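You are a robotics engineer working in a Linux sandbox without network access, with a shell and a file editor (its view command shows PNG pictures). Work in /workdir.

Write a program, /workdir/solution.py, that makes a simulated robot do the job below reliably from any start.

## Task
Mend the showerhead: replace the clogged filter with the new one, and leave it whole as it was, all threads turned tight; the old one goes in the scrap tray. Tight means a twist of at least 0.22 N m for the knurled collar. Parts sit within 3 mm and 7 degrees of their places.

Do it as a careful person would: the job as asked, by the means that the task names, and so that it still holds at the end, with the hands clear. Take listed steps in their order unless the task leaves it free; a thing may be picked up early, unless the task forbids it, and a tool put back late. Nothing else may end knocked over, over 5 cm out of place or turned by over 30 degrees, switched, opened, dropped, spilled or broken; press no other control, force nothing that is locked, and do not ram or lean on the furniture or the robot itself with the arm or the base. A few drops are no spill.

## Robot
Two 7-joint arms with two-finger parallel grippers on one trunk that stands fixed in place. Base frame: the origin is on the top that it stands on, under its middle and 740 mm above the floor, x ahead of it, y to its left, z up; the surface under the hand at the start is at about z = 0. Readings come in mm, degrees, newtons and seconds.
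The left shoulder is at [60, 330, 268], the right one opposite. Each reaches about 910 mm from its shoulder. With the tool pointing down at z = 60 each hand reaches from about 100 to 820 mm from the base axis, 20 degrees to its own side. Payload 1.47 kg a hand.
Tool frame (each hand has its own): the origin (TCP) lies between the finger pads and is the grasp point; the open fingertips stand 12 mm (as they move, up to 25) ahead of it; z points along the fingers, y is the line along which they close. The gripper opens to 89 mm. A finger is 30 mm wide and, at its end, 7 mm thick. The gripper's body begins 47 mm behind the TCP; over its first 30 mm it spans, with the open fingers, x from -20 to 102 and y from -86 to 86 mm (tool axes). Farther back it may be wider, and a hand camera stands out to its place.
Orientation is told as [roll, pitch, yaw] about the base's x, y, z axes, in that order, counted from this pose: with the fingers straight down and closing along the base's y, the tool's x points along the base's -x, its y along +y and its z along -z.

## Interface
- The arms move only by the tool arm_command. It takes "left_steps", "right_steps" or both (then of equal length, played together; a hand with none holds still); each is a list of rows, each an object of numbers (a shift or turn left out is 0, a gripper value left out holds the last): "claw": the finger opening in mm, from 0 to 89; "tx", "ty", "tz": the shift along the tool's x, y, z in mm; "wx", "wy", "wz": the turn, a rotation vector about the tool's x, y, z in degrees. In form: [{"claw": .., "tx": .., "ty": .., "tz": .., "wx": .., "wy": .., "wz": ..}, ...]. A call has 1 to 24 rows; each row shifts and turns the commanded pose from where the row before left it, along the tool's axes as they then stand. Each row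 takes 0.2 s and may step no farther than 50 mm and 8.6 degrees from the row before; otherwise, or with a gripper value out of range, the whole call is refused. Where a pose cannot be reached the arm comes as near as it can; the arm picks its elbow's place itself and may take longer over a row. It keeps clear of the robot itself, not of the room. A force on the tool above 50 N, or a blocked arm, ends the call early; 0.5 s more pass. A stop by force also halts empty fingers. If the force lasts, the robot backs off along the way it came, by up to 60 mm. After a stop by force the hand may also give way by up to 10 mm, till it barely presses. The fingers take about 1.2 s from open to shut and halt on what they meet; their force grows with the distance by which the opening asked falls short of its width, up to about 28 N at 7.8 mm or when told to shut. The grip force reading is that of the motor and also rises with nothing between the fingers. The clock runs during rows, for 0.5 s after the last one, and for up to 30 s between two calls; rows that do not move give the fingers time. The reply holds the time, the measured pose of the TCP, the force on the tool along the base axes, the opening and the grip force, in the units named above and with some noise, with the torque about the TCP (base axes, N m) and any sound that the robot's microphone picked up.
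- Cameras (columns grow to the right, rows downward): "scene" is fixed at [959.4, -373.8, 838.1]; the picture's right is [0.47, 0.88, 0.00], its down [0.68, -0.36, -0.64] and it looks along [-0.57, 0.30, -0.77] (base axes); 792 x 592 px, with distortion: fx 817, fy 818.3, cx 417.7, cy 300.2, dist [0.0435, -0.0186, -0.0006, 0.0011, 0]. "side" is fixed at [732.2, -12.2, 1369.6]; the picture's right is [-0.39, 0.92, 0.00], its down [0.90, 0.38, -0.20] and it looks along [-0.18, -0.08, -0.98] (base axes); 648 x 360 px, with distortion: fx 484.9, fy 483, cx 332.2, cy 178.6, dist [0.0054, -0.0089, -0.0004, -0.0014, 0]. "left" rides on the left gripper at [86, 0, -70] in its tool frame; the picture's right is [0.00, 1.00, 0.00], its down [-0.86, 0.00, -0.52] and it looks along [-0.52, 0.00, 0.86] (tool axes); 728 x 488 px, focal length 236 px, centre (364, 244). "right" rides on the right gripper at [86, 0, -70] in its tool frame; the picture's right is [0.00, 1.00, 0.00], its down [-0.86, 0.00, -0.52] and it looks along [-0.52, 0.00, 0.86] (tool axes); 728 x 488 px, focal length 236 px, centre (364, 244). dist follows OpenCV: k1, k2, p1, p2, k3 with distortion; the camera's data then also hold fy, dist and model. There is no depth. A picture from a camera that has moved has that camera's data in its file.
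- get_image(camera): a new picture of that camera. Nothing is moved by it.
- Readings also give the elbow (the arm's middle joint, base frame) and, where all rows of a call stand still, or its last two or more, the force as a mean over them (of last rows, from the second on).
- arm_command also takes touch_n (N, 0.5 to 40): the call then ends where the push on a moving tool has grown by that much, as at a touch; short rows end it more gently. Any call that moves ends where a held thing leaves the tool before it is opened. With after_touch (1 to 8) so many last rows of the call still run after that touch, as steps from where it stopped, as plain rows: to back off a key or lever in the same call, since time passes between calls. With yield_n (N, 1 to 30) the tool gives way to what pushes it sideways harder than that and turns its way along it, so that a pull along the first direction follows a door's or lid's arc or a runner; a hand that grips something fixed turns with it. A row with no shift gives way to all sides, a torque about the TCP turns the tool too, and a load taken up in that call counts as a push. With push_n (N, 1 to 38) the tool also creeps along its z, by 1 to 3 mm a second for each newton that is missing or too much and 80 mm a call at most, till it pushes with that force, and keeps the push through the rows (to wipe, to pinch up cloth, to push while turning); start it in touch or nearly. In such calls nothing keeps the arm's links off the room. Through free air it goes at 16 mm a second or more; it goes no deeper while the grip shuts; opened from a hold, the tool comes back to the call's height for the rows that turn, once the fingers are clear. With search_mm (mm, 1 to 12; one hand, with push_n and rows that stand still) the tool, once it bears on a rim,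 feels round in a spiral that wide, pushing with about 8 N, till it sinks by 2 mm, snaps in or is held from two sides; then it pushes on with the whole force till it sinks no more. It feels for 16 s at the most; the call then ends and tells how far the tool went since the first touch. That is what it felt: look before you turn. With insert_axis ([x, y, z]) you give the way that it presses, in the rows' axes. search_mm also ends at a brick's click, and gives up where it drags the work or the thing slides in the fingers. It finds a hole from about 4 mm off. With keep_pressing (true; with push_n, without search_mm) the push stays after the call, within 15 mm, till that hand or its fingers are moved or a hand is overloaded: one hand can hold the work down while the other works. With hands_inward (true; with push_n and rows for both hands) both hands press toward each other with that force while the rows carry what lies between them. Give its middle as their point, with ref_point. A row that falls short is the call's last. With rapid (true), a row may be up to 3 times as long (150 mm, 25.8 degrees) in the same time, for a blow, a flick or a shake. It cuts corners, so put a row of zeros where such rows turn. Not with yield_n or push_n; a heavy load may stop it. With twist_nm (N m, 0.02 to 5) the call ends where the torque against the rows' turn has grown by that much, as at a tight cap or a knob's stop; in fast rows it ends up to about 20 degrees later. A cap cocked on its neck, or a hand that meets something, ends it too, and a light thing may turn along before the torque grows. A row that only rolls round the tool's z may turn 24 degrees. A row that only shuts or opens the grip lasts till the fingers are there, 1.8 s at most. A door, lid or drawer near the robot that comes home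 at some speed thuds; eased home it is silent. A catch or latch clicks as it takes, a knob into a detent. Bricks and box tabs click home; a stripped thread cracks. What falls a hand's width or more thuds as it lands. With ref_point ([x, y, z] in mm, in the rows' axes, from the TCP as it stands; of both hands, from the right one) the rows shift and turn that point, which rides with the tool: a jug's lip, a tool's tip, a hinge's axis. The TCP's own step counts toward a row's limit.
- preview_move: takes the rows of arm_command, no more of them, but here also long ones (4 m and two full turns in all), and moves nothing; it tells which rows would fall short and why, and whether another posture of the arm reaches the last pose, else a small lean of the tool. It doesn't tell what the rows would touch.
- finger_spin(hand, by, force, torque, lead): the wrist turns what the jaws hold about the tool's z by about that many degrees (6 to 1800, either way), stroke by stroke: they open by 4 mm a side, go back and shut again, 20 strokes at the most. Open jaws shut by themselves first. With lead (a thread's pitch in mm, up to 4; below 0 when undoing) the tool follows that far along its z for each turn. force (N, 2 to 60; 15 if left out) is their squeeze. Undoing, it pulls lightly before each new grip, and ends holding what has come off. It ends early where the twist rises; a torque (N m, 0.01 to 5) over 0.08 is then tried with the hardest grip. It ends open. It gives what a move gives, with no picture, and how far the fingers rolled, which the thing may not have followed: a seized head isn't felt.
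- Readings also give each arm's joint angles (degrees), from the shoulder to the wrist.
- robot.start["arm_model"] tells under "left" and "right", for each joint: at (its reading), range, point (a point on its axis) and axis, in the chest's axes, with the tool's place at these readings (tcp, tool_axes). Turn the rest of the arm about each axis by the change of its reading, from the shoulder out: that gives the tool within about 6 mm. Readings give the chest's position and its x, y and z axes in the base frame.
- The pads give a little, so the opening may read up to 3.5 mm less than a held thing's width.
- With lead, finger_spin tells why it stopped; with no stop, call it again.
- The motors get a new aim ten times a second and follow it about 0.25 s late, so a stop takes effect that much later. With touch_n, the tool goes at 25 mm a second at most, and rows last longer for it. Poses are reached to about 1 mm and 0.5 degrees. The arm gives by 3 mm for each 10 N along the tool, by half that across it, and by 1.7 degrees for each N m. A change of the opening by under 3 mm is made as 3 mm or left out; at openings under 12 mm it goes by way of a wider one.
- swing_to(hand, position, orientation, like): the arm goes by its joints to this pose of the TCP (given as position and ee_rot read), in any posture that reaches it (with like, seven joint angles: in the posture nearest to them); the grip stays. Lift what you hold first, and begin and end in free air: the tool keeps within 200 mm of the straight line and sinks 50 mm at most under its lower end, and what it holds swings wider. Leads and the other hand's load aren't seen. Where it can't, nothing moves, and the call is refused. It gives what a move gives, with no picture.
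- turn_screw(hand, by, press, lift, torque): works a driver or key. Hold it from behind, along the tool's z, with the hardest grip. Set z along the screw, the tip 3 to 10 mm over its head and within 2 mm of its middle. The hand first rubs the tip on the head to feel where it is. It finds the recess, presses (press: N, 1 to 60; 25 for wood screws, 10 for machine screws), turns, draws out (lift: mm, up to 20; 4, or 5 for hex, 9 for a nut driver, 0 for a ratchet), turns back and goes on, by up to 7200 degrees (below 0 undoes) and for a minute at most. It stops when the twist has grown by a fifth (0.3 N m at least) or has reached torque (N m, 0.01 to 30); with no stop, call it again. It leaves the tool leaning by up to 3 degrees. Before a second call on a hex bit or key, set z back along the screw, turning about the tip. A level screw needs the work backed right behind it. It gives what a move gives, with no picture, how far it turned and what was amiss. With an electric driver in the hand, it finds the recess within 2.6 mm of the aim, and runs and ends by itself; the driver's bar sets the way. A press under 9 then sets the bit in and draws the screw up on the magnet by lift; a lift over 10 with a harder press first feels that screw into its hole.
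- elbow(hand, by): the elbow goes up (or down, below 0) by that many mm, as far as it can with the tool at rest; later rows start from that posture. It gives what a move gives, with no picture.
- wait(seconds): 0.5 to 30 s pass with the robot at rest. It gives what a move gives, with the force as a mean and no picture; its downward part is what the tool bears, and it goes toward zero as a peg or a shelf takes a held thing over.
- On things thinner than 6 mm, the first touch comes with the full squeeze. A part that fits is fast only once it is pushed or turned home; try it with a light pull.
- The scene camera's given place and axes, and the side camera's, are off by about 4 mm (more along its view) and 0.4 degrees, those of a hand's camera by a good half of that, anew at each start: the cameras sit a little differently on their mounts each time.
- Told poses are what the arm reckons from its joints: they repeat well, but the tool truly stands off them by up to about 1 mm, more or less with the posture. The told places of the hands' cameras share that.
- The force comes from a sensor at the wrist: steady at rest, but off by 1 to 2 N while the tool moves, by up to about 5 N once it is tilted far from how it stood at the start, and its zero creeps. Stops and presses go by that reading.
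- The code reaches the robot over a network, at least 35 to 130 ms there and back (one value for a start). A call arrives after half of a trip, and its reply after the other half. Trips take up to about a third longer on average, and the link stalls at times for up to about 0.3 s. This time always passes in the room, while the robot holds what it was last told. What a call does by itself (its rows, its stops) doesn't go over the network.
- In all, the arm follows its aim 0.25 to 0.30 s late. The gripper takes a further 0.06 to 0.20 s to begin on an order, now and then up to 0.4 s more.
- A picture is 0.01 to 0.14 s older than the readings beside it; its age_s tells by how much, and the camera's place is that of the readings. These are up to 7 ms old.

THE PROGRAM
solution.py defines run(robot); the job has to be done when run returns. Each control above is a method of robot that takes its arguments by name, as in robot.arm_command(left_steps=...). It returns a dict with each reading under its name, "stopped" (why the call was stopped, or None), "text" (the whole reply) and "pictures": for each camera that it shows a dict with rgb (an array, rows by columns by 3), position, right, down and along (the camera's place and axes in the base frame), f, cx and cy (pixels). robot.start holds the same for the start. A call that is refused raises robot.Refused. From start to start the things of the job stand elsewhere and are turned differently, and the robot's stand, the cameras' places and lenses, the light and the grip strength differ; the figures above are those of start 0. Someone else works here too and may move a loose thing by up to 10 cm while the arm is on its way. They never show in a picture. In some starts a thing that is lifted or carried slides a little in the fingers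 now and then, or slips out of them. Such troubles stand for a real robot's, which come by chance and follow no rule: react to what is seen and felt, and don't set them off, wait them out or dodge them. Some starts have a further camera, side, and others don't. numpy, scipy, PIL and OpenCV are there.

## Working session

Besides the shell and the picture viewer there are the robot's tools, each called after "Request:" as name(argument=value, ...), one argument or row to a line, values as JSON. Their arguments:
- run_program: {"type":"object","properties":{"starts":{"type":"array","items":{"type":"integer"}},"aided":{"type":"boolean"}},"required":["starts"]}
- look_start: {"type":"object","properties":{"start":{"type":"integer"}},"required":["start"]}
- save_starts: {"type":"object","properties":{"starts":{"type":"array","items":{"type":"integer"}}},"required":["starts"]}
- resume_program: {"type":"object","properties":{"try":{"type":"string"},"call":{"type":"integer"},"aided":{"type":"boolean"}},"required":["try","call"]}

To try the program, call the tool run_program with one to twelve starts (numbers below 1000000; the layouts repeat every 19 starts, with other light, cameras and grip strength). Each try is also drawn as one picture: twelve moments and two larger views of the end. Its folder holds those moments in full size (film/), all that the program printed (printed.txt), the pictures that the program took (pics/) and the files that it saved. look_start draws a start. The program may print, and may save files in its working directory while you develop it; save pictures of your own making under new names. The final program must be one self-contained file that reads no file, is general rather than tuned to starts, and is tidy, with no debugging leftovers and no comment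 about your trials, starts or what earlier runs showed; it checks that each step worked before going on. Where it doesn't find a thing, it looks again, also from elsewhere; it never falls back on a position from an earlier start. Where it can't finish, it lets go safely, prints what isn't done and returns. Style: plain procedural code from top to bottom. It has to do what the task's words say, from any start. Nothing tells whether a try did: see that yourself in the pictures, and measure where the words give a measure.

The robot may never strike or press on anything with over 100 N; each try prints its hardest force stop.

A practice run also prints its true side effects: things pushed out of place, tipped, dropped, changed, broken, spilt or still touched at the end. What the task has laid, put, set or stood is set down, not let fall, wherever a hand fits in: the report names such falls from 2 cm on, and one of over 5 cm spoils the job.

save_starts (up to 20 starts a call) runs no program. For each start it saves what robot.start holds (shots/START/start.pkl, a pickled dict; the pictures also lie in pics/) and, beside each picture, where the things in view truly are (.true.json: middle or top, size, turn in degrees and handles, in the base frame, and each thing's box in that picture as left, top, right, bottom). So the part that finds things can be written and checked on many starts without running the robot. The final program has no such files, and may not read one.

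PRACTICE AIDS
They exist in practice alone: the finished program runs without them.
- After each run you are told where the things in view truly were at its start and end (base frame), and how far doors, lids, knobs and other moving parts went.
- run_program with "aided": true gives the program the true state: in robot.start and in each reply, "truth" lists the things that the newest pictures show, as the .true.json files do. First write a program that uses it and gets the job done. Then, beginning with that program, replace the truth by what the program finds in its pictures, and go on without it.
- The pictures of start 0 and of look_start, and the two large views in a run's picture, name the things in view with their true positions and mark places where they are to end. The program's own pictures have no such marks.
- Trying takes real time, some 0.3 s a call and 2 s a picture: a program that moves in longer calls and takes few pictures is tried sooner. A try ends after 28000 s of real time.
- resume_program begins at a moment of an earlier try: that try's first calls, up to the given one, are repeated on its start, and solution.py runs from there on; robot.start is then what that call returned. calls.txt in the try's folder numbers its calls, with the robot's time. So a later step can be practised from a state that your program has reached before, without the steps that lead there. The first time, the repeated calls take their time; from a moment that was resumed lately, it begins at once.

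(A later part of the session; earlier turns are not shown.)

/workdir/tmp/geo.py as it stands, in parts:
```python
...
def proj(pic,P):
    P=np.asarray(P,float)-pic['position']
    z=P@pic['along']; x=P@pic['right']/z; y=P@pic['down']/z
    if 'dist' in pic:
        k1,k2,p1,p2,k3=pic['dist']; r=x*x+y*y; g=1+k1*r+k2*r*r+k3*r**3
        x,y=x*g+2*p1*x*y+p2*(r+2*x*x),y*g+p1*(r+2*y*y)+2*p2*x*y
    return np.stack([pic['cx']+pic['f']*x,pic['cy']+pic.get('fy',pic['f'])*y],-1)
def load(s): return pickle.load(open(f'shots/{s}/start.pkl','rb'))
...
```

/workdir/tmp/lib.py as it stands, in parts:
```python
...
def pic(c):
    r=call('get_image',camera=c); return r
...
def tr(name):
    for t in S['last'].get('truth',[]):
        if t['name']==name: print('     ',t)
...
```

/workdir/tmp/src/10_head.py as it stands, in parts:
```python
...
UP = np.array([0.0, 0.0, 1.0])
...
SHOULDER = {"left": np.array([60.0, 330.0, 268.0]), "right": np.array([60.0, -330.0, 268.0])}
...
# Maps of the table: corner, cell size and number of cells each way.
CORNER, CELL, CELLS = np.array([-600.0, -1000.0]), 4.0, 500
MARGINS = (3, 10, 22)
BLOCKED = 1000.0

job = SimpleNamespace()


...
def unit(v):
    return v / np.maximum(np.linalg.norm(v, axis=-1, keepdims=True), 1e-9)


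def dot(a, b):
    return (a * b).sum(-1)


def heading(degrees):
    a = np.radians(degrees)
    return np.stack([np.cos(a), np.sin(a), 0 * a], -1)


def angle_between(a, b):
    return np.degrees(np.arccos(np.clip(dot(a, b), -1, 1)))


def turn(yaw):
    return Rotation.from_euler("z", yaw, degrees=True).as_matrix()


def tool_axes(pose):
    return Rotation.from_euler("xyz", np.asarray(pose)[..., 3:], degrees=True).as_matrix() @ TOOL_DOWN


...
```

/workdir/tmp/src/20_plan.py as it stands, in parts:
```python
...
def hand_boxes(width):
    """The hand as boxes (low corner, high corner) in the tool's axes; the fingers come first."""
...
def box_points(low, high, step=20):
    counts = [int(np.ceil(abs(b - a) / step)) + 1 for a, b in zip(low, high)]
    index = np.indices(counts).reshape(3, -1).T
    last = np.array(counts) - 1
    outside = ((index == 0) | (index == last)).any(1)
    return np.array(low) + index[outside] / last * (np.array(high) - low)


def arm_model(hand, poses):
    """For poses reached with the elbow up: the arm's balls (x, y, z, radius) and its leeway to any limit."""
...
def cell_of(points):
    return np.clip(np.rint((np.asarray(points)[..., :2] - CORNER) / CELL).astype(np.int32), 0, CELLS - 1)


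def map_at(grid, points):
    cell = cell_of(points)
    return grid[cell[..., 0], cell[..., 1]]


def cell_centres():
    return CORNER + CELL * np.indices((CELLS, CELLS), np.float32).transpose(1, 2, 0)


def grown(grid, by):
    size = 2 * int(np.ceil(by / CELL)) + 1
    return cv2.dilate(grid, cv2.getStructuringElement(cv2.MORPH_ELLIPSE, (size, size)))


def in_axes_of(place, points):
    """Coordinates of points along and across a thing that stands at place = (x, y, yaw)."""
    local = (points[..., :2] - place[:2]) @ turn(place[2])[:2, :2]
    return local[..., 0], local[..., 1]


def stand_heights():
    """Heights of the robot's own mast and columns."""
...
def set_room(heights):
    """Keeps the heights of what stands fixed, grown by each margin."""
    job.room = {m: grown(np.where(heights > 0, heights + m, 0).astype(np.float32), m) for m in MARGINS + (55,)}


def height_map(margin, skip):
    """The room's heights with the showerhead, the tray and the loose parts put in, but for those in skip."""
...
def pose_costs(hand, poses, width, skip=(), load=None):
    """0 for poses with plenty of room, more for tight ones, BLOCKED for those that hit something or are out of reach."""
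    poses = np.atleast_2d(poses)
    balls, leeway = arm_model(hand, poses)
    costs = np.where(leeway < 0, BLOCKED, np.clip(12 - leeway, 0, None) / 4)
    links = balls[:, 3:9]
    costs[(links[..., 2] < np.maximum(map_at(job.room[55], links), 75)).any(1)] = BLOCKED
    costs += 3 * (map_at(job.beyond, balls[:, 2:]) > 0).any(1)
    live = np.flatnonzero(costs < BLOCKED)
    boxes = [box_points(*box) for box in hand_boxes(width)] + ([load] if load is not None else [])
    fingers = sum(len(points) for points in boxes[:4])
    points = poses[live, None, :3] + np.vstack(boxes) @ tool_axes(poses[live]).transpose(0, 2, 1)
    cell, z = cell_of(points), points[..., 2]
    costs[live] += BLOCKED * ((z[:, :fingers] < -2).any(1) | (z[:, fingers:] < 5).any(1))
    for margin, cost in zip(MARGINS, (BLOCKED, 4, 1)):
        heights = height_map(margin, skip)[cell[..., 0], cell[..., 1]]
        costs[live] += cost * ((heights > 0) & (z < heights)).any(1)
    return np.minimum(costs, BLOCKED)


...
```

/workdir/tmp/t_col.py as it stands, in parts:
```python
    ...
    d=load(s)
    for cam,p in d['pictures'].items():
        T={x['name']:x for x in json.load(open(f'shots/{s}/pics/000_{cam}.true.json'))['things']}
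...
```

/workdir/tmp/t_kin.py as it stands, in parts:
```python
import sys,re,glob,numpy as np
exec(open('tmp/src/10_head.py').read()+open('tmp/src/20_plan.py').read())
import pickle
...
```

```bash
cd /workdir; python3 - <<'E'
s=open('tmp/src/10_head.py').read()
s=s.replace('''job = SimpleNamespace()
''','''# Colours as log(red / green) and log(blue / green) under a light that shows the mat in its own colour.
COLOURS = {"mat": (-0.23, -0.19), "grey": (0.0, 0.0), "wood": (0.21, -0.32), "blue": (-0.44, 0.43),
           "red": (1.0, -0.06), "cream": (0.05, -0.09), "orange": (0.47, -0.45), "brown": (0.14, -0.17)}

# The parts are round. Heights count from a part's middle. solids: (radius, from, to); rings: the edges that show,
# (radius, height); paint: rings of its own colour; width: between the pads; grip: height of the fingertips in a
# grip from above; seat: height of its middle above the table when it is in the showerhead.
FILTER = dict(radius=18, height=60, width=35, grip=9, seat=74, solids=[(17.8, -30, 23), (4, 23, 30)],
              rings=[(17.8, 23), (17.8, 14), (17.8, -24), (17.8, -30), (4, 30)],
              paint=[(11, 23), (17.8, 19), (17.8, -27), (2, 30), (4, 27)])
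SHAPES = {
    "collar": SimpleNamespace(radius=29, height=20.5, width=57, grip=-7.5, seat=79, colour=None,
                              solids=[(28, -10.2, 10.2)], paint=[],
                              rings=[(27.8, 10.2), (23.7, 10.2), (27.8, -10.2), (23.7, -10.2)]),
    "face": SimpleNamespace(radius=24.5, height=30.5, width=44, grip=-3.5, seat=96.2, colour="grey",
                            solids=[(22, -12.7, 15.2), (24.5, -15.2, -12.7)],
                            rings=[(21.5, 15.2), (24.5, -15.2), (19, -15.2)],
                            paint=[(8, 15.2), (14, 15.2), (22, 8), (22, -4), (22, -15.2)]),
    "disc": SimpleNamespace(radius=18, height=9, width=35, grip=-3.5, seat=101.5, colour="orange",
                            solids=[(17.8, -4.5, 4.5)], rings=[(17.8, 4.5), (5.5, 4.5), (17.8, -4.5), (5.5, -4.5)],
                            paint=[(9, 4.5), (16.5, 4.5), (17.8, 0), (9, -4.5), (16.5, -4.5)]),
    "old filter": SimpleNamespace(colour="brown", **FILTER),
    "new filter": SimpleNamespace(colour="blue", **FILTER),
}
PLATE_TOP, TRAY_FLOOR, TRAY_RIM = 10, 4, 28
LEAFLET_HALF_WIDTH, LEAFLET_HALF_DEPTH, LEAFLET_TOP, LEAFLET_SLOPE = 210, 96, 265, 1.73

job = SimpleNamespace()
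''')
open('tmp/src/10_head.py','w').write(s)
E
cat > tmp/src/30_see.py <<'E'
# ---------------------------------------------------------------- pictures

def project(view, points):
    """Pixel coordinates and depths of points of the base frame."""
    local = (points - view.eye) @ view.axes.T
    depth = np.maximum(local[..., 2], 5)
    x, y = local[..., 0] / depth, local[..., 1] / depth
    if view.distortion is not None:
        k1, k2, p1, p2, k3 = view.distortion
        r = np.minimum(x * x + y * y, 1)
        gain = 1 + r * (k1 + r * (k2 + r * k3))
        x, y = x * gain + 2 * p1 * x * y + p2 * (r + 2 * x * x), y * gain + 2 * p2 * x * y + p1 * (r + 2 * y * y)
    return np.stack([x, y], -1) * view.focal + view.middle, depth


def sample(image, pixels):
    flat = np.clip(pixels, -9, 9999).reshape(-1, 2).astype(np.float32)
    padded = np.resize(flat, (len(flat) // 1024 + 1, 1024, 2))
    values = cv2.remap(image, padded, None, cv2.INTER_LINEAR)
    return values.reshape(-1, *image.shape[2:])[:len(flat)].reshape(pixels.shape[:-1] + image.shape[2:])


def in_sight(view, points):
    """Pixel coordinates of points, and whether each is in the picture with nothing known in front of it."""
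    pixels, depth = project(view, points)
    return pixels, (depth > 20) & (sample(view.nearness, pixels) * depth < 1) & (sample(view.frame, pixels) > 0.99)


def hide(view, points, nearness=None):
    """Marks what lies behind the convex body with these corners as hidden."""
    pixels, depth = project(view, points)
    if depth.min() > 5:
        mask = np.zeros(view.frame.shape, np.uint8)
        cv2.fillConvexPoly(mask, cv2.convexHull(np.clip(pixels, -9999, 9999).astype(np.int32)), 1)
        np.maximum(view.nearness, nearness or 1 / depth.mean(), out=view.nearness, where=mask > 0)


def ring(radius, z=0.0, count=16):
    return radius * heading(np.arange(count) * 360 / count) + z * UP


def hide_robot(view, camera):
    ball = unit(box_points((-1, -1, -1), (1, 1, 1), 1))
    for hand, shoulder in SHOULDER.items():
        if hand != camera:
            for *centre, radius in arm_model(hand, tool_pose(hand)[None])[0][0]:
                hide(view, centre + 1.15 * radius * ball)
        for z, radius in ((0, 58), (60, 50), (120, 55), (180, 65), (240, 70)):
            hide(view, shoulder * [1, 1, 0] + np.vstack([ring(radius, z), ring(radius, z + 60)]))
    hide(view, np.vstack([ring(47), ring(47, 85)]))
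    hide(view, box_points((-108, -30, 85), (72, 30, 116), 200))
    for z in range(110, 900, 130):
        hide(view, np.vstack([ring(24, h) - [0.26 * (h - 110), 0, 0] for h in (z, z + 130)]))
    if camera in SHOULDER:
        for low, high in hand_boxes(job.reading[camera + "_width"])[:5]:
            corners = box_points(np.maximum(low, [-99, -99, -62]), high, 200)
            hide(view, view.tcp + corners @ view.tool.T, 1)
        view.nearness[int(view.middle[1] + 0.6 * view.focal[1]):] = 1


def leaflet_points(across, z):
    """Points of the leaflet's slanted board, in its own axes."""
    across, z = (a.ravel() for a in np.meshgrid(across, z))
    return np.stack([across, z / LEAFLET_SLOPE - LEAFLET_HALF_DEPTH, z], -1)


def hide_things(view, subject):
    """Marks what lies behind the leaflet, the showerhead and the parts other than the subject as hidden."""
    if job.leaflet is not None:
        for across in np.arange(-LEAFLET_HALF_WIDTH, LEAFLET_HALF_WIDTH, 70):
            for z in np.arange(0, LEAFLET_TOP, 53):
                tile = leaflet_points([across - 5, across + 75], [z, z + 58])
                hide(view, tile @ turn(job.leaflet[2]).T + job.leaflet * [1, 1, 0], 1)
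    if job.head is not None and subject != "head" and (subject is None or job.parts[subject].where != "head"):
        hide(view, job.head + np.vstack([ring(34, 10), ring(30, 85), ring(22, 110)]))
    for name, part in job.parts.items():
        if name != subject and part.where in ("table", "tray", "hand"):
            centre, axis = part_pose(name)
            shape = SHAPES[name]
            body = np.vstack([ring(shape.radius + 3, z) for z in (-shape.height / 2, shape.height / 2)])
            hide(view, centre + body @ frame_of(axis, view.eye - centre).T)


def make_view(camera, picture, subject=None):
    """A picture with its camera's data, its colours and edges, and a map of what is hidden in it."""
    rgb = np.asarray(picture["rgb"], np.float32)
    view = SimpleNamespace(
        eye=np.array(picture["position"], float), distortion=picture.get("dist"), colours={},
        axes=np.array([picture["right"], picture["down"], picture["along"]], float),
        focal=np.array([picture["f"], picture.get("fy", picture["f"])]),
        middle=np.array([picture["cx"], picture["cy"]]) - 0.5, rgb=cv2.GaussianBlur(rgb, (0, 0), 0.6),
        frame=np.ones(rgb.shape[:2], np.float32), nearness=np.zeros(rgb.shape[:2], np.float32))
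    if camera in SHOULDER:
        place, axes = job.mount[camera]
        view.tool = view.axes.T @ axes
        view.tcp = view.eye - view.tool @ place
        view.eye = view.eye + view.tool @ job.mount_error[camera]

    level = np.log(cv2.GaussianBlur(rgb, (0, 0), 0.9) + 8)
    chroma = level[..., ::2] - level[..., 1:2]
    some, mat = chroma[::4, ::4].reshape(-1, 2), np.array(COLOURS["mat"])
    for within in (0.16, 0.1, 0.08):
        close = np.linalg.norm(some - mat, axis=1) < within
        mat = np.median(some[close], 0) if close.sum() > 200 else mat
    view.chroma = chroma - (mat - COLOURS["mat"]).astype(np.float32)
    view.light = level[..., 1] - np.median(level[::4, ::4, 1].ravel()[close] if close.any() else level)

    gx, gy = (cv2.Sobel(level, cv2.CV_32F, *order) / 8 for order in ((1, 0), (0, 1)))
    xx, yy, xy = (cv2.GaussianBlur(dot(a, b), (0, 0), 0.9) for a, b in ((gx, gx), (gy, gy), (gx, gy)))
    weak = 0.0006 + 4 * np.median((xx + yy)[::4, ::4].ravel()[close] if close.any() else 0)
    view.edges = np.dstack([xx - yy, 2 * xy]) / (xx + yy + weak)[..., None].astype(np.float32)
    hide_robot(view, camera)
    hide_things(view, subject)
    return view


def look(camera, subject=None):
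    return make_view(camera, job.robot.get_image(camera=camera)["pictures"][camera], subject)


def colour_map(view, colour):
    """How well each pixel fits a colour, from 0 to 1; with no colour, how much of an edge it shows."""
    if colour is None:
        return np.linalg.norm(view.edges, axis=-1)
    if colour not in view.colours:
        target = np.array(COLOURS[colour], np.float32)
        off, strength = view.chroma - target, np.linalg.norm(target)
        along = off @ unit(target)
        misfit = (dot(off, off) - along ** 2) / (0.055 + 0.08 * strength) ** 2 + (along / (0.055 + 0.22 * strength)) ** 2
        darkest = {"cream": -0.3, "grey": -1.0}.get(colour, -1.6)
        view.colours[colour] = (np.exp(-misfit / 2) * np.clip((view.light - darkest) / 0.3, 0, 1)).astype(np.float32)
    return view.colours[colour]


def top_view(views, colour, z):
    """A map of a colour at the height z: its mean over the views that see each cell, and its highest value."""
    points = np.dstack([job.cells, np.full((CELLS, CELLS), z)]).astype(np.float32)
    total, count, highest = np.zeros((3, CELLS, CELLS), np.float32)
    for view in views:
        pixels, seen = in_sight(view, points)
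        value = sample(colour_map(view, colour), pixels) * seen
        total, count, highest = total + value, count + seen, np.maximum(highest, value)
    return total / (count + 0.2), highest


def match(views, layers, near, reach, step, yaws):
    """The place (x, y, yaw) where layers of (colour, points at one height, weight) fit best, and their score."""
    maps = [top_view(views, colour, points[0, 2])[0] for colour, points, _ in layers]
    span = np.arange(-reach, reach + 1, step)
    places = np.stack(np.meshgrid(near[0] + span, near[1] + span, yaws), -1).reshape(-1, 3)
    steps = np.array([step, step, yaws[1] - yaws[0] if len(yaws) > 1 else 0])
    for _ in range(4):
        along, scores = heading(places[:, 2]), 0
        for grid, (_, points, weight) in zip(maps, layers):
            for x, y, _ in points:
                scores += weight / len(points) * map_at(grid, places + x * along + y * np.cross(UP, along))
        best = places[np.argsort(-scores)[:12]]
        steps = steps / 2
        places = (best[:, None] + (np.indices((5, 5, 5)).reshape(3, -1).T - 2) * steps).reshape(-1, 3)
    return best[:4].mean(0) if np.ptp(best[:4], axis=0).max() < 8 else best[0], scores.max()


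def rectangle(half_x, half_y, z, step):
    points = box_points((-half_x, -half_y, -step), (half_x, half_y, step), step)
    return points[points[:, 2] == 0] + z * UP


def find_head(views):
    layers = [("wood", ring(43, PLATE_TOP, 24), 0.4), ("grey", np.vstack([ring(6, 111, 4), ring(15, 111, 8)]), 0.3),
              ("mat", ring(82, 0, 24), 0.3)]
    place, score = match(views, layers, (350, 0), 800, 10, [0])
    return place * [1, 1, 0] if score > 0.45 else None


def find_tray(views, near=(350, 0), reach=800):
    layers = [("red", rectangle(61, 46, TRAY_RIM - 2, 10), 0.5), ("red", rectangle(30, 20, TRAY_FLOOR, 15), 0.5),
              ("red", rectangle(72, 57, TRAY_RIM, 10), -0.5)]
    place, score = match(views, layers, near, reach, 16, np.arange(0, 180, 20))
    return place if score > 0.3 else None


def find_leaflet(views):
    inside, outside = np.arange(-200, 201, 25), [-228, 228]
    layers = [("mat", np.c_[inside, np.full(len(inside), -LEAFLET_HALF_DEPTH - 14), 0 * inside], 0.25),
              ("mat", leaflet_points(inside, [10]), -0.25)]
    for z in (10, 70, 135, 200, 255):
        layers += [("cream", leaflet_points(inside, [z]), 0.15), ("cream", leaflet_points(outside, [z]), -0.06)]
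    place, score = match(views, layers, job.head, 600, 30, np.arange(0, 360, 10))
    return place if score > 0.35 else None


def frame_of(axis, toward):
    """Axes whose z is the given axis and whose x points as nearly as it can toward a direction."""
    x = unit(toward - dot(toward, axis) * axis + 1e-6 * np.array([1, 2, 3]))
    return np.stack([x, np.cross(axis, x), axis], -1)


def unhidden(shape, points, eye):
    """Which points of a part, in its own axes, the part itself leaves in sight from the eye."""
    rays = eye - points
    rise = np.where(abs(rays[:, 2]) < 1e-6, 1e-6, rays[:, 2])
    clear = np.ones(len(points), bool)
    for radius, low, high in shape.solids:
        ends = np.sort([(low + 0.3 - points[:, 2]) / rise, (high - 0.3 - points[:, 2]) / rise], axis=0).clip(0, 1)
        nearest = np.clip(-dot(points[:, :2], rays[:, :2]) / dot(rays[:, :2], rays[:, :2]), *ends)
        inside = np.linalg.norm(points[:, :2] + nearest[:, None] * rays[:, :2], axis=1) < radius - 0.6
        clear &= ~(inside & (ends[1] > ends[0]))
    return clear


def outline(name, centre, axis, eye, spacing):
    """What shows of a part: points on its edges, the edges' directions, and points of its colour."""
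    shape, frame = SHAPES[name], frame_of(axis, eye - centre)
    eye = (eye - centre) @ frame
    points = [ring(radius, z, int(6.3 * radius / spacing) + 4) for radius, z in shape.rings]
    directions = [unit(np.cross(UP, p)) for p in points]
    for radius, low, high in shape.solids:
        if eye[0] > radius:
            graze = np.degrees(np.arccos(radius / eye[0]))
            heights = np.arange(low + spacing / 2, high, spacing)[:, None] * UP
            points += [radius * heading(side * graze) + heights for side in (1, -1)]
            directions += [UP + 0 * heights] * 2
    points, directions = np.vstack(points), np.vstack(directions)
    paint = np.vstack([np.zeros((0, 3))] + [ring(radius, z, 12) for radius, z in shape.paint])
    clear = unhidden(shape, points, eye)
    if job.parts[name].where == "head":
        clear &= points[:, 2] > max(z for _, z in shape.rings[:1]) - 0.1
    return points[clear] @ frame.T, directions[clear] @ frame.T, paint[unhidden(shape, paint, eye)] @ frame.T


def edge_normals(view, points, directions):
    pixels, seen = in_sight(view, points)
    along = unit(project(view, points + 0.1 * directions)[0] - pixels)
    return pixels, along[..., ::-1] * [1, -1], seen


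def part_scores(view, name, centres, axis, spacing=4.0):
    """How well the picture shows the part at each of the centres, from 0 to about 1."""
    points, directions, paint = outline(name, centres.mean(0), axis, view.eye, spacing)
    pixels, normals, seen = edge_normals(view, centres[:, None] + points, directions)
    edges, (nx, ny) = sample(view.edges, pixels), np.moveaxis(normals, -1, 0)
    agreement = (edges[..., 0] * (nx * nx - ny * ny) + edges[..., 1] * 2 * nx * ny) * seen
    scores = agreement.sum(1) / np.maximum(seen.sum(1), 0.6 * len(points))
    if len(paint):
        pixels, seen = in_sight(view, centres[:, None] + paint)
        coloured = (sample(colour_map(view, SHAPES[name].colour), pixels) * seen).sum(1)
        scores *= np.clip(0.3 + 1.5 * coloured / np.maximum(seen.sum(1), 0.5 * len(paint)), 0, 1)
    return scores


def edge_marks(view, name, centre, axis, reach):
    """Points of a part's outline with the pixels of the edges near them, the edges' normals and their weights."""
    points, directions, _ = outline(name, centre, axis, view.eye, 1.5)
    pixels, normals, seen = edge_normals(view, centre + points, directions)
    offsets = np.arange(-reach - 1, reach + 1.1, 0.5)
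    profile = sample(view.rgb, pixels[:, None] + offsets[:, None] * normals[:, None])
    slope, offsets = np.linalg.norm(profile[:, 2:] - profile[:, :-2], axis=-1), offsets[1:-1]
    peaks = (slope[:, 1:-1] >= slope[:, :-2]) & (slope[:, 1:-1] > slope[:, 2:])
    merit = peaks * slope[:, 1:-1] / (slope[:, 1:-1] + 10) * np.exp(-(offsets[1:-1] / reach) ** 2)
    rows, best = np.arange(len(points)), merit.argmax(1) + 1
    before, at, after = (slope[rows, best + i] for i in (-1, 0, 1))
    shift = offsets[best] + np.clip(0.25 * (after - before) / np.maximum(2 * at - before - after, 1e-3), -0.3, 0.3)
    return points, pixels + shift[:, None] * normals, normals, seen * peaks.any(1) * at / (at + 12)


def refine(view, name, centre, axis, give, frame=np.eye(3)):
    """Draws a part's pose onto the picture's edges. give: how far it may shift along and turn about the frame's axes."""
    def moved(change):
        change = change * give
        return centre + frame @ change[:3], Rotation.from_rotvec(frame @ change[3:], degrees=True)

    def misfit(change):
        middle, rotation = moved(change)
        off = weights * dot(project(view, middle + rotation.apply(points))[0] - pixels, normals)
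        return np.r_[off / np.sqrt(np.sqrt(1 + (off / (0.15 * reach)) ** 4)), 1.5 * change]

    change = np.zeros(6)
    for reach in (4, 3, 2, 2):
        middle, rotation = moved(change)
        points, pixels, normals, weights = edge_marks(view, name, middle, rotation.apply(axis), reach)
        points = rotation.inv().apply(points)
        change = least_squares(misfit, change, max_nfev=8).x
    middle, rotation = moved(change)
    return middle, rotation.apply(axis)


def best_fit(view, name, guesses, give, frame=np.eye(3)):
    """Of guesses (centres, axis), the pose that the picture bears out best: (score, centre, axis)."""
    ranked = []
    for centres, axis in guesses:
        scores = part_scores(view, name, centres, axis)
        ranked.append((scores.max(), centres[scores.argmax()], axis))
    ranked.sort(key=lambda item: -item[0])
    fits = [refine(view, name, centre, axis, np.array(give), frame) for _, centre, axis in ranked[:5]]
    scored = [(part_scores(view, name, centre[None], axis, 2)[0], centre, axis) for centre, axis in fits]
    return max(scored, key=lambda item: item[0])


def spread(centre, reach, step, axes=np.eye(3)[:2]):
    """A square of points around a centre."""
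    span = np.arange(-reach, reach + 0.1, step)
    return centre + np.stack(np.meshgrid(span, span), -1).reshape(-1, 2) @ axes


E
cat > tmp/dev.py <<'E'
import sys,os,glob,json,pickle,time,re
sys.path.insert(0,'/workdir/tmp')
exec(''.join(open(f).read() for f in sorted(glob.glob('/workdir/tmp/src/[0-9]*.py'))))
import geo
def truth_of(s):
    T={}
    for f in glob.glob(f'shots/{s}/pics/*.true.json'):
        for x in json.load(open(f))['things']: T[x['name']]=x
    return T
def draw(im,view,name,centre,axis,col=(0,0,255),sc=1):
    p,_,_=outline(name,centre,axis,view.eye,1.5)
    uv,ok=in_sight(view,centre+p)
    for (u,v),o in zip((uv+.5)*sc-.5,ok):
        if o and 0<=v<im.shape[0]-1 and 0<=u<im.shape[1]-1: im[int(round(v)),int(round(u))]=col
def crop(view,name,centre,axis,txt='',half=60,sc=3):
    im=cv2.resize(np.clip(view.rgb[:,:,::-1]*1.2,0,255).astype(np.uint8),None,fx=sc,fy=sc,interpolation=cv2.INTER_CUBIC)
    draw(im,view,name,centre,axis,sc=sc)
    u,v=(project(view,centre)[0]*sc).astype(int); h=half*sc
    im=cv2.copyMakeBorder(im,h,h,h,h,0); u=min(max(u,0),im.shape[1]-2*h); v=min(max(v,0),im.shape[0]-2*h)
    im=im[v:v+2*h,u:u+2*h].copy(); cv2.putText(im,txt,(3,12),0,.42,(0,255,255),1); return im
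def sheet(ims,cols,out):
    while len(ims)%cols: ims.append(np.zeros_like(ims[0]))
    cv2.imwrite(out,np.vstack([np.hstack(ims[i:i+cols]) for i in range(0,len(ims),cols)]))
E
cat > tmp/src/40_move.py <<'E'
# ---------------------------------------------------------------- moving the arms

def tool_pose(hand):
    return np.array(list(job.reading[hand + "_position"]) + list(job.reading[hand + "_ee_rot"]), float)


def part_pose(name):
    """A part's middle and axis in the base frame, also while it is held."""
    part = job.parts[name]
    if part.where != "hand":
        return part.centre, part.axis
    pose = tool_pose(part.hand)
    return pose[:3] + tool_axes(pose) @ part.centre, tool_axes(pose) @ part.axis


def begin(robot, start):
    vars(job).clear()
    job.robot, job.reading, job.dice = robot, dict(start), np.random.default_rng(0)
    job.aim = {hand: tool_pose(hand) for hand in SHOULDER}
    job.head = job.tray = job.leaflet = None
    job.parts = {name: SimpleNamespace(where="lost" if name == "new filter" else "head", centre=None, axis=UP)
                 for name in SHAPES}
    job.cells = cell_centres()
    job.cameras = list(start["pictures"])
    job.mount, job.mount_error = {}, {hand: np.zeros(3) for hand in SHOULDER}
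    for hand, pose in job.aim.items():
        picture, axes = start["pictures"][hand], tool_axes(pose)
        job.mount[hand] = ((picture["position"] - pose[:3]) @ axes,
                           np.array([picture["right"], picture["down"], picture["along"]]) @ axes)


E
cat > tmp/t_start.py <<'E'
exec(open('tmp/dev.py').read())
ims=[]
for s in map(int,sys.argv[1:]):
    d=geo.load(s); T=truth_of(s); begin(None,d); t0=time.time()
    if os.environ.get('NOSIDE'): d['pictures'].pop('side',None)
    views=[make_view(c,p) for c,p in d['pictures'].items()]; t1=time.time()
    om=match
    sc=[]
    def match(*a):
        r=om(*a); sc.append(round(float(r[1]),2)); return r
    job.head=find_head(views); tr=find_tray(views); lf=find_leaflet(views); match=om
    tt=T['scrap tray']; tl=T.get('leaflet')
    print(s,sc,'head',(job.head[:2]-T['spray face']['centre'][:2]).round(), 'tray',None if tr is None else ((tr[:2]-tt.get('top',tt.get('centre'))[:2]).round(),round((tr[2]-tt['yaw']+90)%180-90)),'leaf',lf if tl is None or lf is None else ((lf[:2]-tl['centre'][:2]).round(),round((lf[2]-tl['yaw']+180)%360-180)),round(t1-t0,1),round(time.time()-t1,1))
E
python3 tmp/t_start.py $(seq 0 18)
```

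```text
0 [0.75, 0.52, 0.74] head [2. 1.] tray (array([-14.,   0.]), -3) leaf (array([ 2., -1.]), 0) 0.7 7.9
1 [0.82, 0.73, 0.78] head [-1. -4.] tray (array([ 1., -1.]), 1) leaf (array([-2., -5.]), 0) 0.8 9.3
2 [0.79, 0.67, 0.8] head [1. 0.] tray (array([-3.,  1.]), 3) leaf (array([ 4., -2.]), -1) 1.0 7.7
3 [0.79, 0.65, 0.68] head [-2. -6.] tray (array([-1., -2.]), 0) leaf (array([ 0., -6.]), 1) 0.7 8.0
4 [0.72, 0.55, 0.69] head [10. -5.] tray (array([ 12., -20.]), 0) leaf (array([2., 2.]), 1) 0.6 7.0
5 [0.81, 0.55, 0.77] head [1. 2.] tray (array([-2.,  6.]), -2) leaf (array([ 1., -2.]), 1) 0.6 8.8
6 [0.81, 0.68, 0.73] head [2. 1.] tray (array([3., 3.]), 4) leaf (array([-0., -4.]), 0) 0.7 8.0
7 [0.79, 0.61, 0.63] head [ 1. -8.] tray (array([ 0., -5.]), 0) leaf (array([2., 1.]), 0) 0.7 7.0
8 [0.65, 0.51, 0.49] head [4. 5.] tray (array([2., 7.]), -1) leaf [-558.75   17.5    61.25] 0.6 9.4
9 [0.76, 0.65, 0.75] head [ 8. -0.] tray (array([5., 0.]), 0) leaf (array([10., -3.]), 0) 0.8 7.6
10 [0.78, 0.71, 0.78] head [-1. -2.] tray (array([-3.,  1.]), 0) leaf (array([ 7., -0.]), 0) 0.7 10.9
11 [0.8, 0.69, 0.75] head [5. 2.] tray (array([ 2., -2.]), 0) leaf (array([ 2., -1.]), 0) 0.8 9.1
12 [0.74, 0.54, 0.68] head [-1.  5.] tray (array([10.,  8.]), 2) leaf (array([2., 6.]), 0) 0.6 6.6
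13 [0.8, 0.7, 0.78] head [-2.  0.] tray (array([-7.,  4.]), 2) leaf (array([-8.,  0.]), 0) 0.6 7.0
14 [0.79, 0.67, 0.74] head [-5.  0.] tray (array([-2.,  0.]), -2) leaf (array([ 0., -3.]), -1) 0.6 7.2
15 [0.79, 0.57, 0.69] head [-1. -4.] tray (array([ -4., -16.]), -1) leaf (array([ 1., -5.]), 0) 0.6 6.7
16 [0.79, 0.5, 0.78] head [ 0. -4.] tray (array([ 4., -1.]), 0) leaf (array([4., 2.]), -1) 0.6 6.7
17 [0.54, 0.59, 0.64] head [-2. -5.] tray (array([ 1., -2.]), -3) leaf (array([ 0., -8.]), 2) 0.6 7.1
18 [0.78, 0.56, 0.7] head [5. 0.] tray (array([ 1., -9.]), 0) leaf (array([14.,  2.]), -1) 0.6 6.4
```

```bash
cd /workdir; python3 - <<'E'
s=open('tmp/src/30_see.py').read()
a=s.index('def top_view'); b=s.index('def rectangle')
s=s[:a]+'''def top_view(views, colour, z, near, reach):
    """Maps of a colour at the height z, within reach of a place: its mean over the views, and its highest value."""
    (i0, j0), (i1, j1) = cell_of(np.array(near[:2]) - reach), cell_of(np.array(near[:2]) + reach)
    patch = np.s_[i0:i1 + 1, j0:j1 + 1]
    points = np.dstack([job.cells[patch], np.full_like(job.cells[patch][..., 0], z)])
    total, count, highest = np.zeros((3, CELLS, CELLS), np.float32)
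    for view in views:
        pixels, seen = in_sight(view, points)
        value = sample(colour_map(view, colour), pixels) * seen
        total[patch] += value
        count[patch] += seen
        highest[patch] = np.maximum(highest[patch], value)
    return total / (count + 0.2), highest


def match(views, layers, near, reach, step, yaws):
    """The place (x, y, yaw) where layers of (colour, points at one height, weight) fit best, and their score."""
    size = reach + max(np.abs(points[:, :2]).max() for _, points, _ in layers)
    maps = {key: top_view(views, *key, near, size)[0] for key in {(colour, p[0, 2]) for colour, p, _ in layers}}
    span = np.arange(-reach, reach + 1, step)
    places = np.stack(np.meshgrid(near[0] + span, near[1] + span, yaws), -1).reshape(-1, 3)
    steps = np.array([step, step, yaws[1] - yaws[0] if len(yaws) > 1 else 0])
    for _ in range(4):
        along, across, scores = heading(places[:, 2]), heading(places[:, 2] + 90), 0
        for colour, points, weight in layers:
            for x, y, z in points:
                scores += weight / len(points) * map_at(maps[colour, z], places + x * along + y * across)
        best = places[np.argsort(-scores)[:12]]
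        steps = steps / 2
        places = (best[:, None] + (np.indices((5, 5, 5)).reshape(3, -1).T - 2) * steps).reshape(-1, 3)
    return best[0], scores.max()


'''+s[b:]
s=s.replace('''    layers = [("red", rectangle(61, 46, TRAY_RIM - 2, 10), 0.5), ("red", rectangle(30, 20, TRAY_FLOOR, 15), 0.5),
              ("red", rectangle(72, 57, TRAY_RIM, 10), -0.5)]
''','''    layers = [("red", rectangle(60, 45, TRAY_RIM, 12), 0.5), ("red", rectangle(54, 39, 0, 12), 0.5),
              ("red", rectangle(70, 55, TRAY_RIM, 12), -0.3), ("red", rectangle(68, 53, 0, 12), -0.3)]
''')
s=s.replace('''    local = (points - view.eye) @ view.axes.T
''','''    local = (points - view.eye.astype(points.dtype)) @ view.axes.T.astype(points.dtype)
''')
s=s.replace('''    return np.stack([x, y], -1) * view.focal + view.middle, depth''','''    return np.stack([x * view.fx + view.cx, y * view.fy + view.cy], -1), depth''')
s=s.replace('''        focal=np.array([picture["f"], picture.get("fy", picture["f"])]),
        middle=np.array([picture["cx"], picture["cy"]]) - 0.5, rgb=cv2.GaussianBlur(rgb, (0, 0), 0.6),
''','''        fx=float(picture["f"]), fy=float(picture.get("fy", picture["f"])),
        cx=float(picture["cx"]) - 0.5, cy=float(picture["cy"]) - 0.5, rgb=cv2.GaussianBlur(rgb, (0, 0), 0.6),
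''')
s=s.replace("k1, k2, p1, p2, k3 = view.distortion","k1, k2, p1, p2, k3 = map(float, view.distortion)")
s=s.replace("view.nearness[int(view.middle[1] + 0.6 * view.focal[1]):] = 1","view.nearness[int(view.cy + 0.6 * view.fy):] = 1")
s=s.replace('''def frame_of(axis''','''def map_room(views):
    """Adds the mat that the views show to what is known of it, and works out what stands in the way."""
    job.mat |= top_view(views, "mat", 0, (400, 0), 1000)[1] > 0.6
    mat = 1 - grown(1 - job.mat.astype(np.uint8), 8)
    labels = cv2.connectedComponents(grown(mat, 40))[1]
    own = (labels == np.bincount(map_at(labels, job.head + ring(110)), minlength=2)[1:].argmax() + 1) & (mat > 0)
    table = np.zeros((CELLS, CELLS), np.uint8)
    cv2.fillConvexPoly(table, cv2.convexHull(cv2.findNonZero(own.astype(np.uint8))), 1)
    job.inside = CELL * (cv2.distanceTransform(table, cv2.DIST_L2, 5) - cv2.distanceTransform(1 - table, cv2.DIST_L2, 5))

    heights = stand_heights()
    if job.leaflet is not None:
        across, back = in_axes_of(job.leaflet, job.cells)
        board = (abs(across) < LEAFLET_HALF_WIDTH + 5) & (abs(back) < LEAFLET_HALF_DEPTH + 4)
        slope = np.clip((back + LEAFLET_HALF_DEPTH + 6) * LEAFLET_SLOPE, 0, LEAFLET_TOP + 4)
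        heights = np.maximum(heights, board * slope).astype(np.float32)
    known = (heights > 0) | (np.linalg.norm(job.cells - job.head[:2], axis=-1) < 75)
    for thing, radius in [(job.tray, 80)] + [(part.centre, 30) for part in job.parts.values() if part.where != "hand"]:
        if thing is not None:
            known |= np.linalg.norm(job.cells - thing[:2], axis=-1) < radius
    explained = job.mat | (grown(known.astype(np.uint8), 30) > 0) | (job.inside < 0)
    clutter = grown(1 - grown(explained.astype(np.uint8), 12), 16) > 0
    set_room(np.maximum(heights, CLUTTER_TOP * clutter).astype(np.float32))


def frame_of(axis''')
open('tmp/src/30_see.py','w').write(s)
s=open('tmp/src/10_head.py').read()
s=s.replace("PLATE_TOP, TRAY_FLOOR, TRAY_RIM = 10, 4, 28","PLATE_TOP, TRAY_FLOOR, TRAY_RIM, CLUTTER_TOP = 10, 4, 28, 240")
open('tmp/src/10_head.py','w').write(s)
s=open('tmp/src/20_plan.py').read()
s=s.replace('''    costs += 3 * (map_at(job.beyond, balls[:, 2:]) > 0).any(1)
''','''    inside = map_at(job.inside, balls)
    costs += 3 * (inside[:, 2:] < 30).any(1) + BLOCKED * (inside[:, 7:] < -120).any(1)
''')
s=s.replace("return CORNER + CELL * np.indices((CELLS, CELLS), np.float32).transpose(1, 2, 0)","return (CORNER + CELL * np.indices((CELLS, CELLS)).transpose(1, 2, 0)).astype(np.float32)")
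open('tmp/src/20_plan.py','w').write(s)
s=open('tmp/src/40_move.py').read()
s=s.replace("    job.cells = cell_centres()\n","    job.cells, job.mat = cell_centres(), np.zeros((CELLS, CELLS), bool)\n")
open('tmp/src/40_move.py','w').write(s)
s=open('tmp/t_start.py').read()
s+='''    job.tray,job.leaflet=tr,lf; map_room(views)
    im=np.zeros((CELLS,CELLS,3),np.uint8); im[job.inside>0]=(60,60,60); im[job.mat]=(0,140,0); H=height_map(3,()); im[...,2]=np.clip(H,0,255); im[H>0,0]=120
    im=np.ascontiguousarray(im[::-1,::-1][50:450,50:450]); cv2.putText(im,str(s),(4,16),0,.6,(0,255,255)); ims.append(cv2.resize(im,None,fx=.8,fy=.8,interpolation=cv2.INTER_AREA))
sheet(ims,5,'tmp/a.png')
'''
open('tmp/t_start.py','w').write(s)
E
python3 tmp/t_start.py $(seq 0 18)
```

```text
0 [0.75, 0.51, 0.74] head [2. 1.] tray (array([ 2., -2.]), -3) leaf (array([ 2., -1.]), 0) 0.7 4.0
1 [0.82, 0.55, 0.78] head [-1. -4.] tray (array([ 1., -3.]), 1) leaf (array([-2., -5.]), 0) 0.7 4.4
2 [0.79, 0.57, 0.8] head [1. 0.] tray (array([ 1., -1.]), 0) leaf (array([ 4., -2.]), -1) 0.8 3.9
3 [0.79, 0.52, 0.68] head [-2. -6.] tray (array([ 3., -6.]), 2) leaf (array([ 0., -6.]), 1) 0.6 4.1
4 [0.72, 0.53, 0.69] head [10. -5.] tray (array([ 8., -4.]), 0) leaf (array([2., 2.]), 1) 0.7 4.1
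5 [0.81, 0.53, 0.77] head [1. 2.] tray (array([ 0., -2.]), 0) leaf (array([ 1., -2.]), 1) 0.6 4.0
6 [0.81, 0.66, 0.73] head [2. 1.] tray (array([3., 1.]), 0) leaf (array([-0., -4.]), 0) 0.6 4.3
7 [0.79, 0.49, 0.63] head [ 1. -8.] tray (array([ 0., -5.]), 0) leaf (array([2., 1.]), 0) 0.6 4.4
8 [0.65, 0.39, 0.49] head [4. 5.] tray (array([-2.,  1.]), -1) leaf [-558.75   17.5    61.25] 0.7 4.2
9 [0.76, 0.48, 0.75] head [ 8. -0.] tray (array([5., 0.]), 2) leaf (array([10., -3.]), 0) 0.6 3.8
10 [0.78, 0.61, 0.78] head [-1. -2.] tray (array([ 1., -1.]), 0) leaf (array([ 7., -0.]), 0) 0.7 4.0
11 [0.8, 0.57, 0.75] head [5. 2.] tray (array([0., 0.]), -2) leaf (array([ 2., -1.]), 0) 0.6 3.9
12 [0.74, 0.36, 0.68] head [-1.  5.] tray (array([-4., 18.]), 4) leaf (array([2., 6.]), 0) 0.6 4.1
13 [0.8, 0.59, 0.78] head [-2.  0.] tray (array([-7.,  4.]), 0) leaf (array([-8.,  0.]), 0) 0.6 4.6
14 [0.79, 0.63, 0.74] head [-5.  0.] tray (array([0., 0.]), 3) leaf (array([ 0., -3.]), -1) 0.6 4.0
15 [0.79, 0.52, 0.69] head [-1. -4.] tray (array([-1., -5.]), -2) leaf (array([ 1., -5.]), 0) 0.7 4.4
16 [0.79, 0.48, 0.78] head [ 0. -4.] tray (array([ 4., -3.]), 0) leaf (array([4., 2.]), -1) 0.7 4.0
17 [0.54, 0.48, 0.64] head [-2. -5.] tray (array([-1., -2.]), 2) leaf (array([ 0., -8.]), 2) 0.6 4.0
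18 [0.78, 0.44, 0.7] head [5. 0.] tray (array([ 5., -5.]), -6) leaf (array([14.,  2.]), -1) 0.6 4.0
```

View /workdir/tmp/a.png

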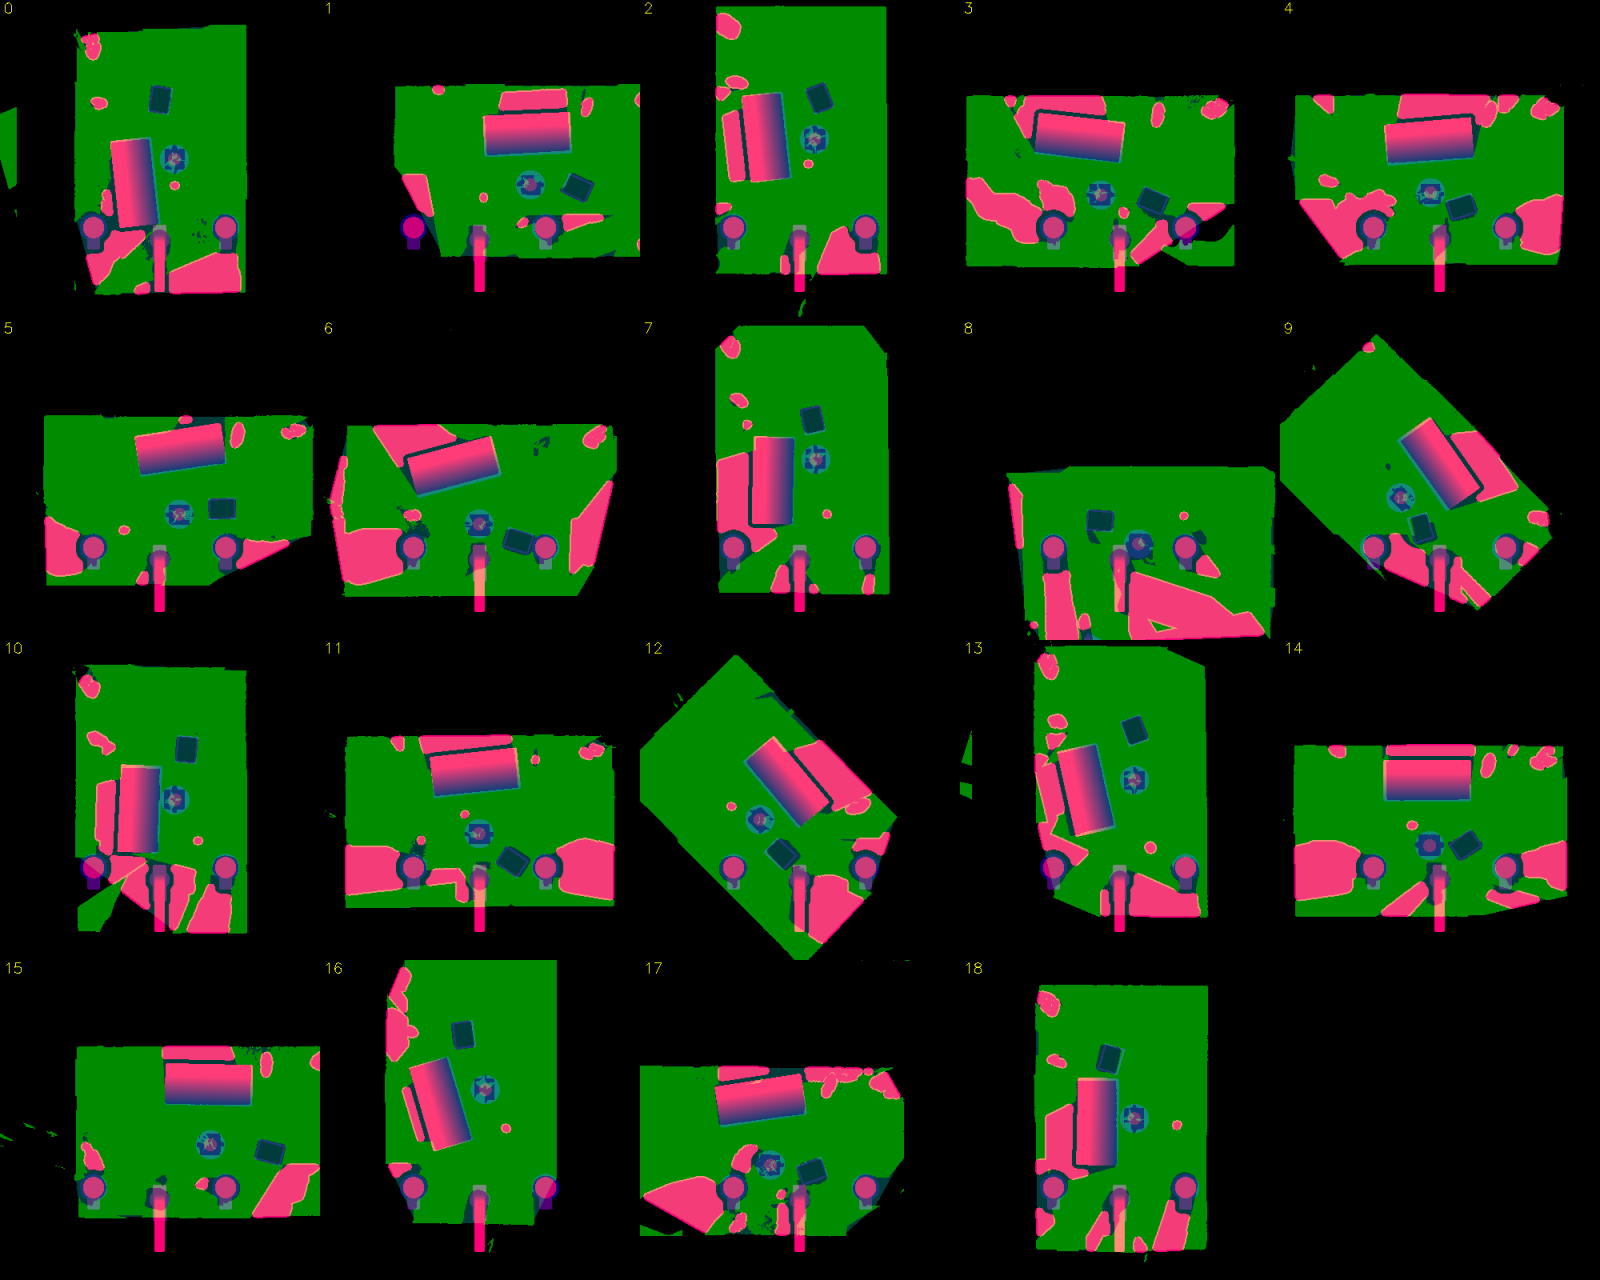

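```bash
cd /workdir; sed -i 's/CORNER, CELL, CELLS = np.array(\[-600.0, -1000.0\]), 4.0, 500/CORNER, CELL, CELLS = np.array([-900.0, -1100.0]), 4.0, 550/; s/10, 4, 28, 240/10, 4, 28, 265/' tmp/src/10_head.py; sed -i 's/top_view(views, "mat", 0, (400, 0), 1000)/top_view(views, "mat", 0, (200, 0), 1100)/' tmp/src/30_see.py; python3 tmp/t_start.py 8; NOSIDE=1 python3 tmp/t_start.py 1 6 8 11 12 17
cat > tmp/t_fit.py <<'E'
exec(open('tmp/dev.py').read())
d=geo.load(0); begin(None,d)
def V(run,n,w):
    p=geo.pic(f'runs/{run}/pics/{n:03d}_right'); job.reading['right_width']=w
    return make_view('right',p)
cases=[('007_start0',n,89,'face','head',(400,-75,96.2)) for n in (2,4,7,9)]
cases+=[('007_start0',97,62,'face','head',(400,-75,96.2)),('007_start0',100,44,'face','head',(400,-75,96.2)),
('007_start0',102,44,'face','hand',(0,0,20)),('007_start0',83,57,'collar','hand',(0,0,14)),('007_start0',90,57,'collar','hand',(0,0,14)),('007_start0',93,76,'collar','below',10.2),
('007_start0',111,62,'face','below',15.2),('007_start0',114,54,'disc','head',(400,-75,101.5)),('007_start0',118,35,'disc','head',(400,-75,101.5)),('007_start0',120,35,'disc','hand',(0,0,20)),
('007_start0',128,54,'disc','below',4.5),('007_start0',131,54,'old filter','head',(400,-75,74)),('007_start0',137,34,'old filter','hand',(0,0,33)),('007_start0',146,54,'old filter','below',34),
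('008_start0',171,54,'new filter','below',30),('008_start0',180,34,'new filter','hand',(0,0,33)),('008_start0',186,54,'new filter','head',(400,-75,74)),('008_start0',198,35,'disc','hand',(0,0,20)),('008_start0',215,44,'face','hand',(0,0,20)),('008_start0',224,76,'collar','below',10.2),('008_start0',233,57,'collar','hand',(0,0,14))]
ims=[]
for run,n,w,name,where,c in cases:
    v=V(run,n,w); job.parts[name].where='head' if where=='head' else 'lost'
    if where=='hand': c0=v.tcp+v.tool@np.array(c,float)
    elif where=='below': c0=np.r_[v.tcp[:2],c]
    else: c0=np.array(c,float)
    t0=time.time()
    sc,cen,ax=best_fit(v,name,[(spread(c0,9,1.5),UP)],[3,3,3,3,3,0])
    txt=f'{n} {name} {sc:.2f} {(cen-c0).round(1)} tilt {angle_between(ax,UP):.1f}'
    print(txt,((cen-c0)@v.tool).round(2),round(time.time()-t0,2)); ims.append(crop(v,name,cen,ax,txt,half=70,sc=2))
sheet(ims,6,'tmp/a.png')
E
python3 tmp/t_fit.py
```

```text
8 [0.66, 0.39, 0.49] head [4. 5.] tray (array([-2.,  1.]), -1) leaf [-540.    -20.    171.25] 0.6 3.7
1 [0.77, 0.57, 0.72] head [-5. -8.] tray (array([ 1., -3.]), 1) leaf (array([-6., -8.]), 1) 0.5 3.5
6 [0.6, 0.23, 0.73] head [8. 2.] tray None leaf (array([ 1., -3.]), 0) 0.5 3.8
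2 face 0.73 [-1.  -1.1 -0.9] tilt 1.8 [-0.11 -1.5   0.94] 0.17
4 face 0.67 [-0.6 -1.2 -1. ] tilt 1.5 [ 0.58 -1.17  0.94] 0.13
7 face 0.58 [-1.  -1.6 -1.2] tilt 1.8 [-0.88 -1.7   1.24] 0.13
9 face 0.83 [-2.4 -2.2 -1.7] tilt 1.4 [-3.05 -0.96  1.69] 0.15
97 face 0.64 [ 0.3 -2.4 -1.4] tilt 2.0 [-1.86 -1.48  1.36] 0.14
100 face 0.38 [ 1.6 -1.3 -0.5] tilt 1.3 [-2.08  0.22  0.51] 0.14
102 face 0.68 [ 0.2 -1.1 -0.8] tilt 1.9 [-0.89 -0.63  0.78] 0.15
83 collar 0.63 [ 0.4 -0.3 -0.6] tilt 1.3 [-0.41 -0.25  0.56] 0.14
90 collar 0.77 [-1.4  0.8  0.3] tilt 2.0 [ 1.6  -0.45 -0.28] 0.14
93 collar 0.87 [-1.2  0.3  0.5] tilt 2.4 [ 1.11 -0.64 -0.55] 0.14
111 face 0.73 [ 1.3 -1.5  0.7] tilt 0.7 [-1.94 -0.15 -0.65] 0.15
114 disc 0.83 [-1.4 -0.6  1.1] tilt 0.7 [ 0.56 -1.45 -1.14] 0.15
118 disc 0.78 [ 0.1 -0.4  0.1] tilt 0.8 [-0.38 -0.21 -0.05] 0.13
120 disc 0.76 [-1.2  0.4  0.3] tilt 1.3 [ 1.15 -0.59 -0.34] 0.16
128 disc 0.84 [-1.4  0.2  1.1] tilt 0.9 [ 1.18 -0.87 -1.09] 0.16
131 old filter 0.61 [-1.3  1.1  0.1] tilt 0.2 [ 1.67 -0.16 -0.05] 0.15
137 old filter 0.63 [ 0.9 -2.1 -1. ] tilt 1.0 [-2.17 -0.86  1.05] 0.17
146 old filter 0.71 [ 1.7 -0.   0.1] tilt 1.3 [-1.18  1.16 -0.13] 0.18
171 new filter 0.68 [-0.9 -1.4 -0.9] tilt 1.2 [-0.36 -1.64  0.96] 0.19
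180 new filter 0.53 [ 0.3 -1.  -0.8] tilt 0.9 [-0.92 -0.54  0.78] 0.19
186 new filter 0.61 [-2.3  0.1 -0.6] tilt 0.5 [ 1.7  -1.59  0.62] 0.15
198 disc 0.75 [-0.8 -0.   0.3] tilt 1.0 [ 0.57 -0.59 -0.29] 0.14
215 face 0.67 [ 0.4 -1.   0. ] tilt 0.4 [-0.98 -0.43 -0.05] 0.14
224 collar 0.87 [-1.7  0.6  1. ] tilt 1.7 [ 1.62 -0.83 -1.01] 0.13
233 collar 0.66 [-0.7  0.8  1. ] tilt 0.7 [ 1.07  0.12 -0.97] 0.13Traceback (most recent call last):
  File "/workdir/tmp/t_start.py", line 11, in <module>
    job.head=find_head(views); tr=find_tray(views); lf=find_leaflet(views); match=om
                                                       ~~~~~~~~~~~~^^^^^^^
  File "<string>", line 483, in find_leaflet
  File "/workdir/tmp/t_start.py", line 10, in match
    r=om(*a); sc.append(round(float(r[1]),2)); return r
  File "<string>", line 443, in match
  File "<string>", line 427, in top_view
TypeError: 'NoneType' object is not subscriptable
```

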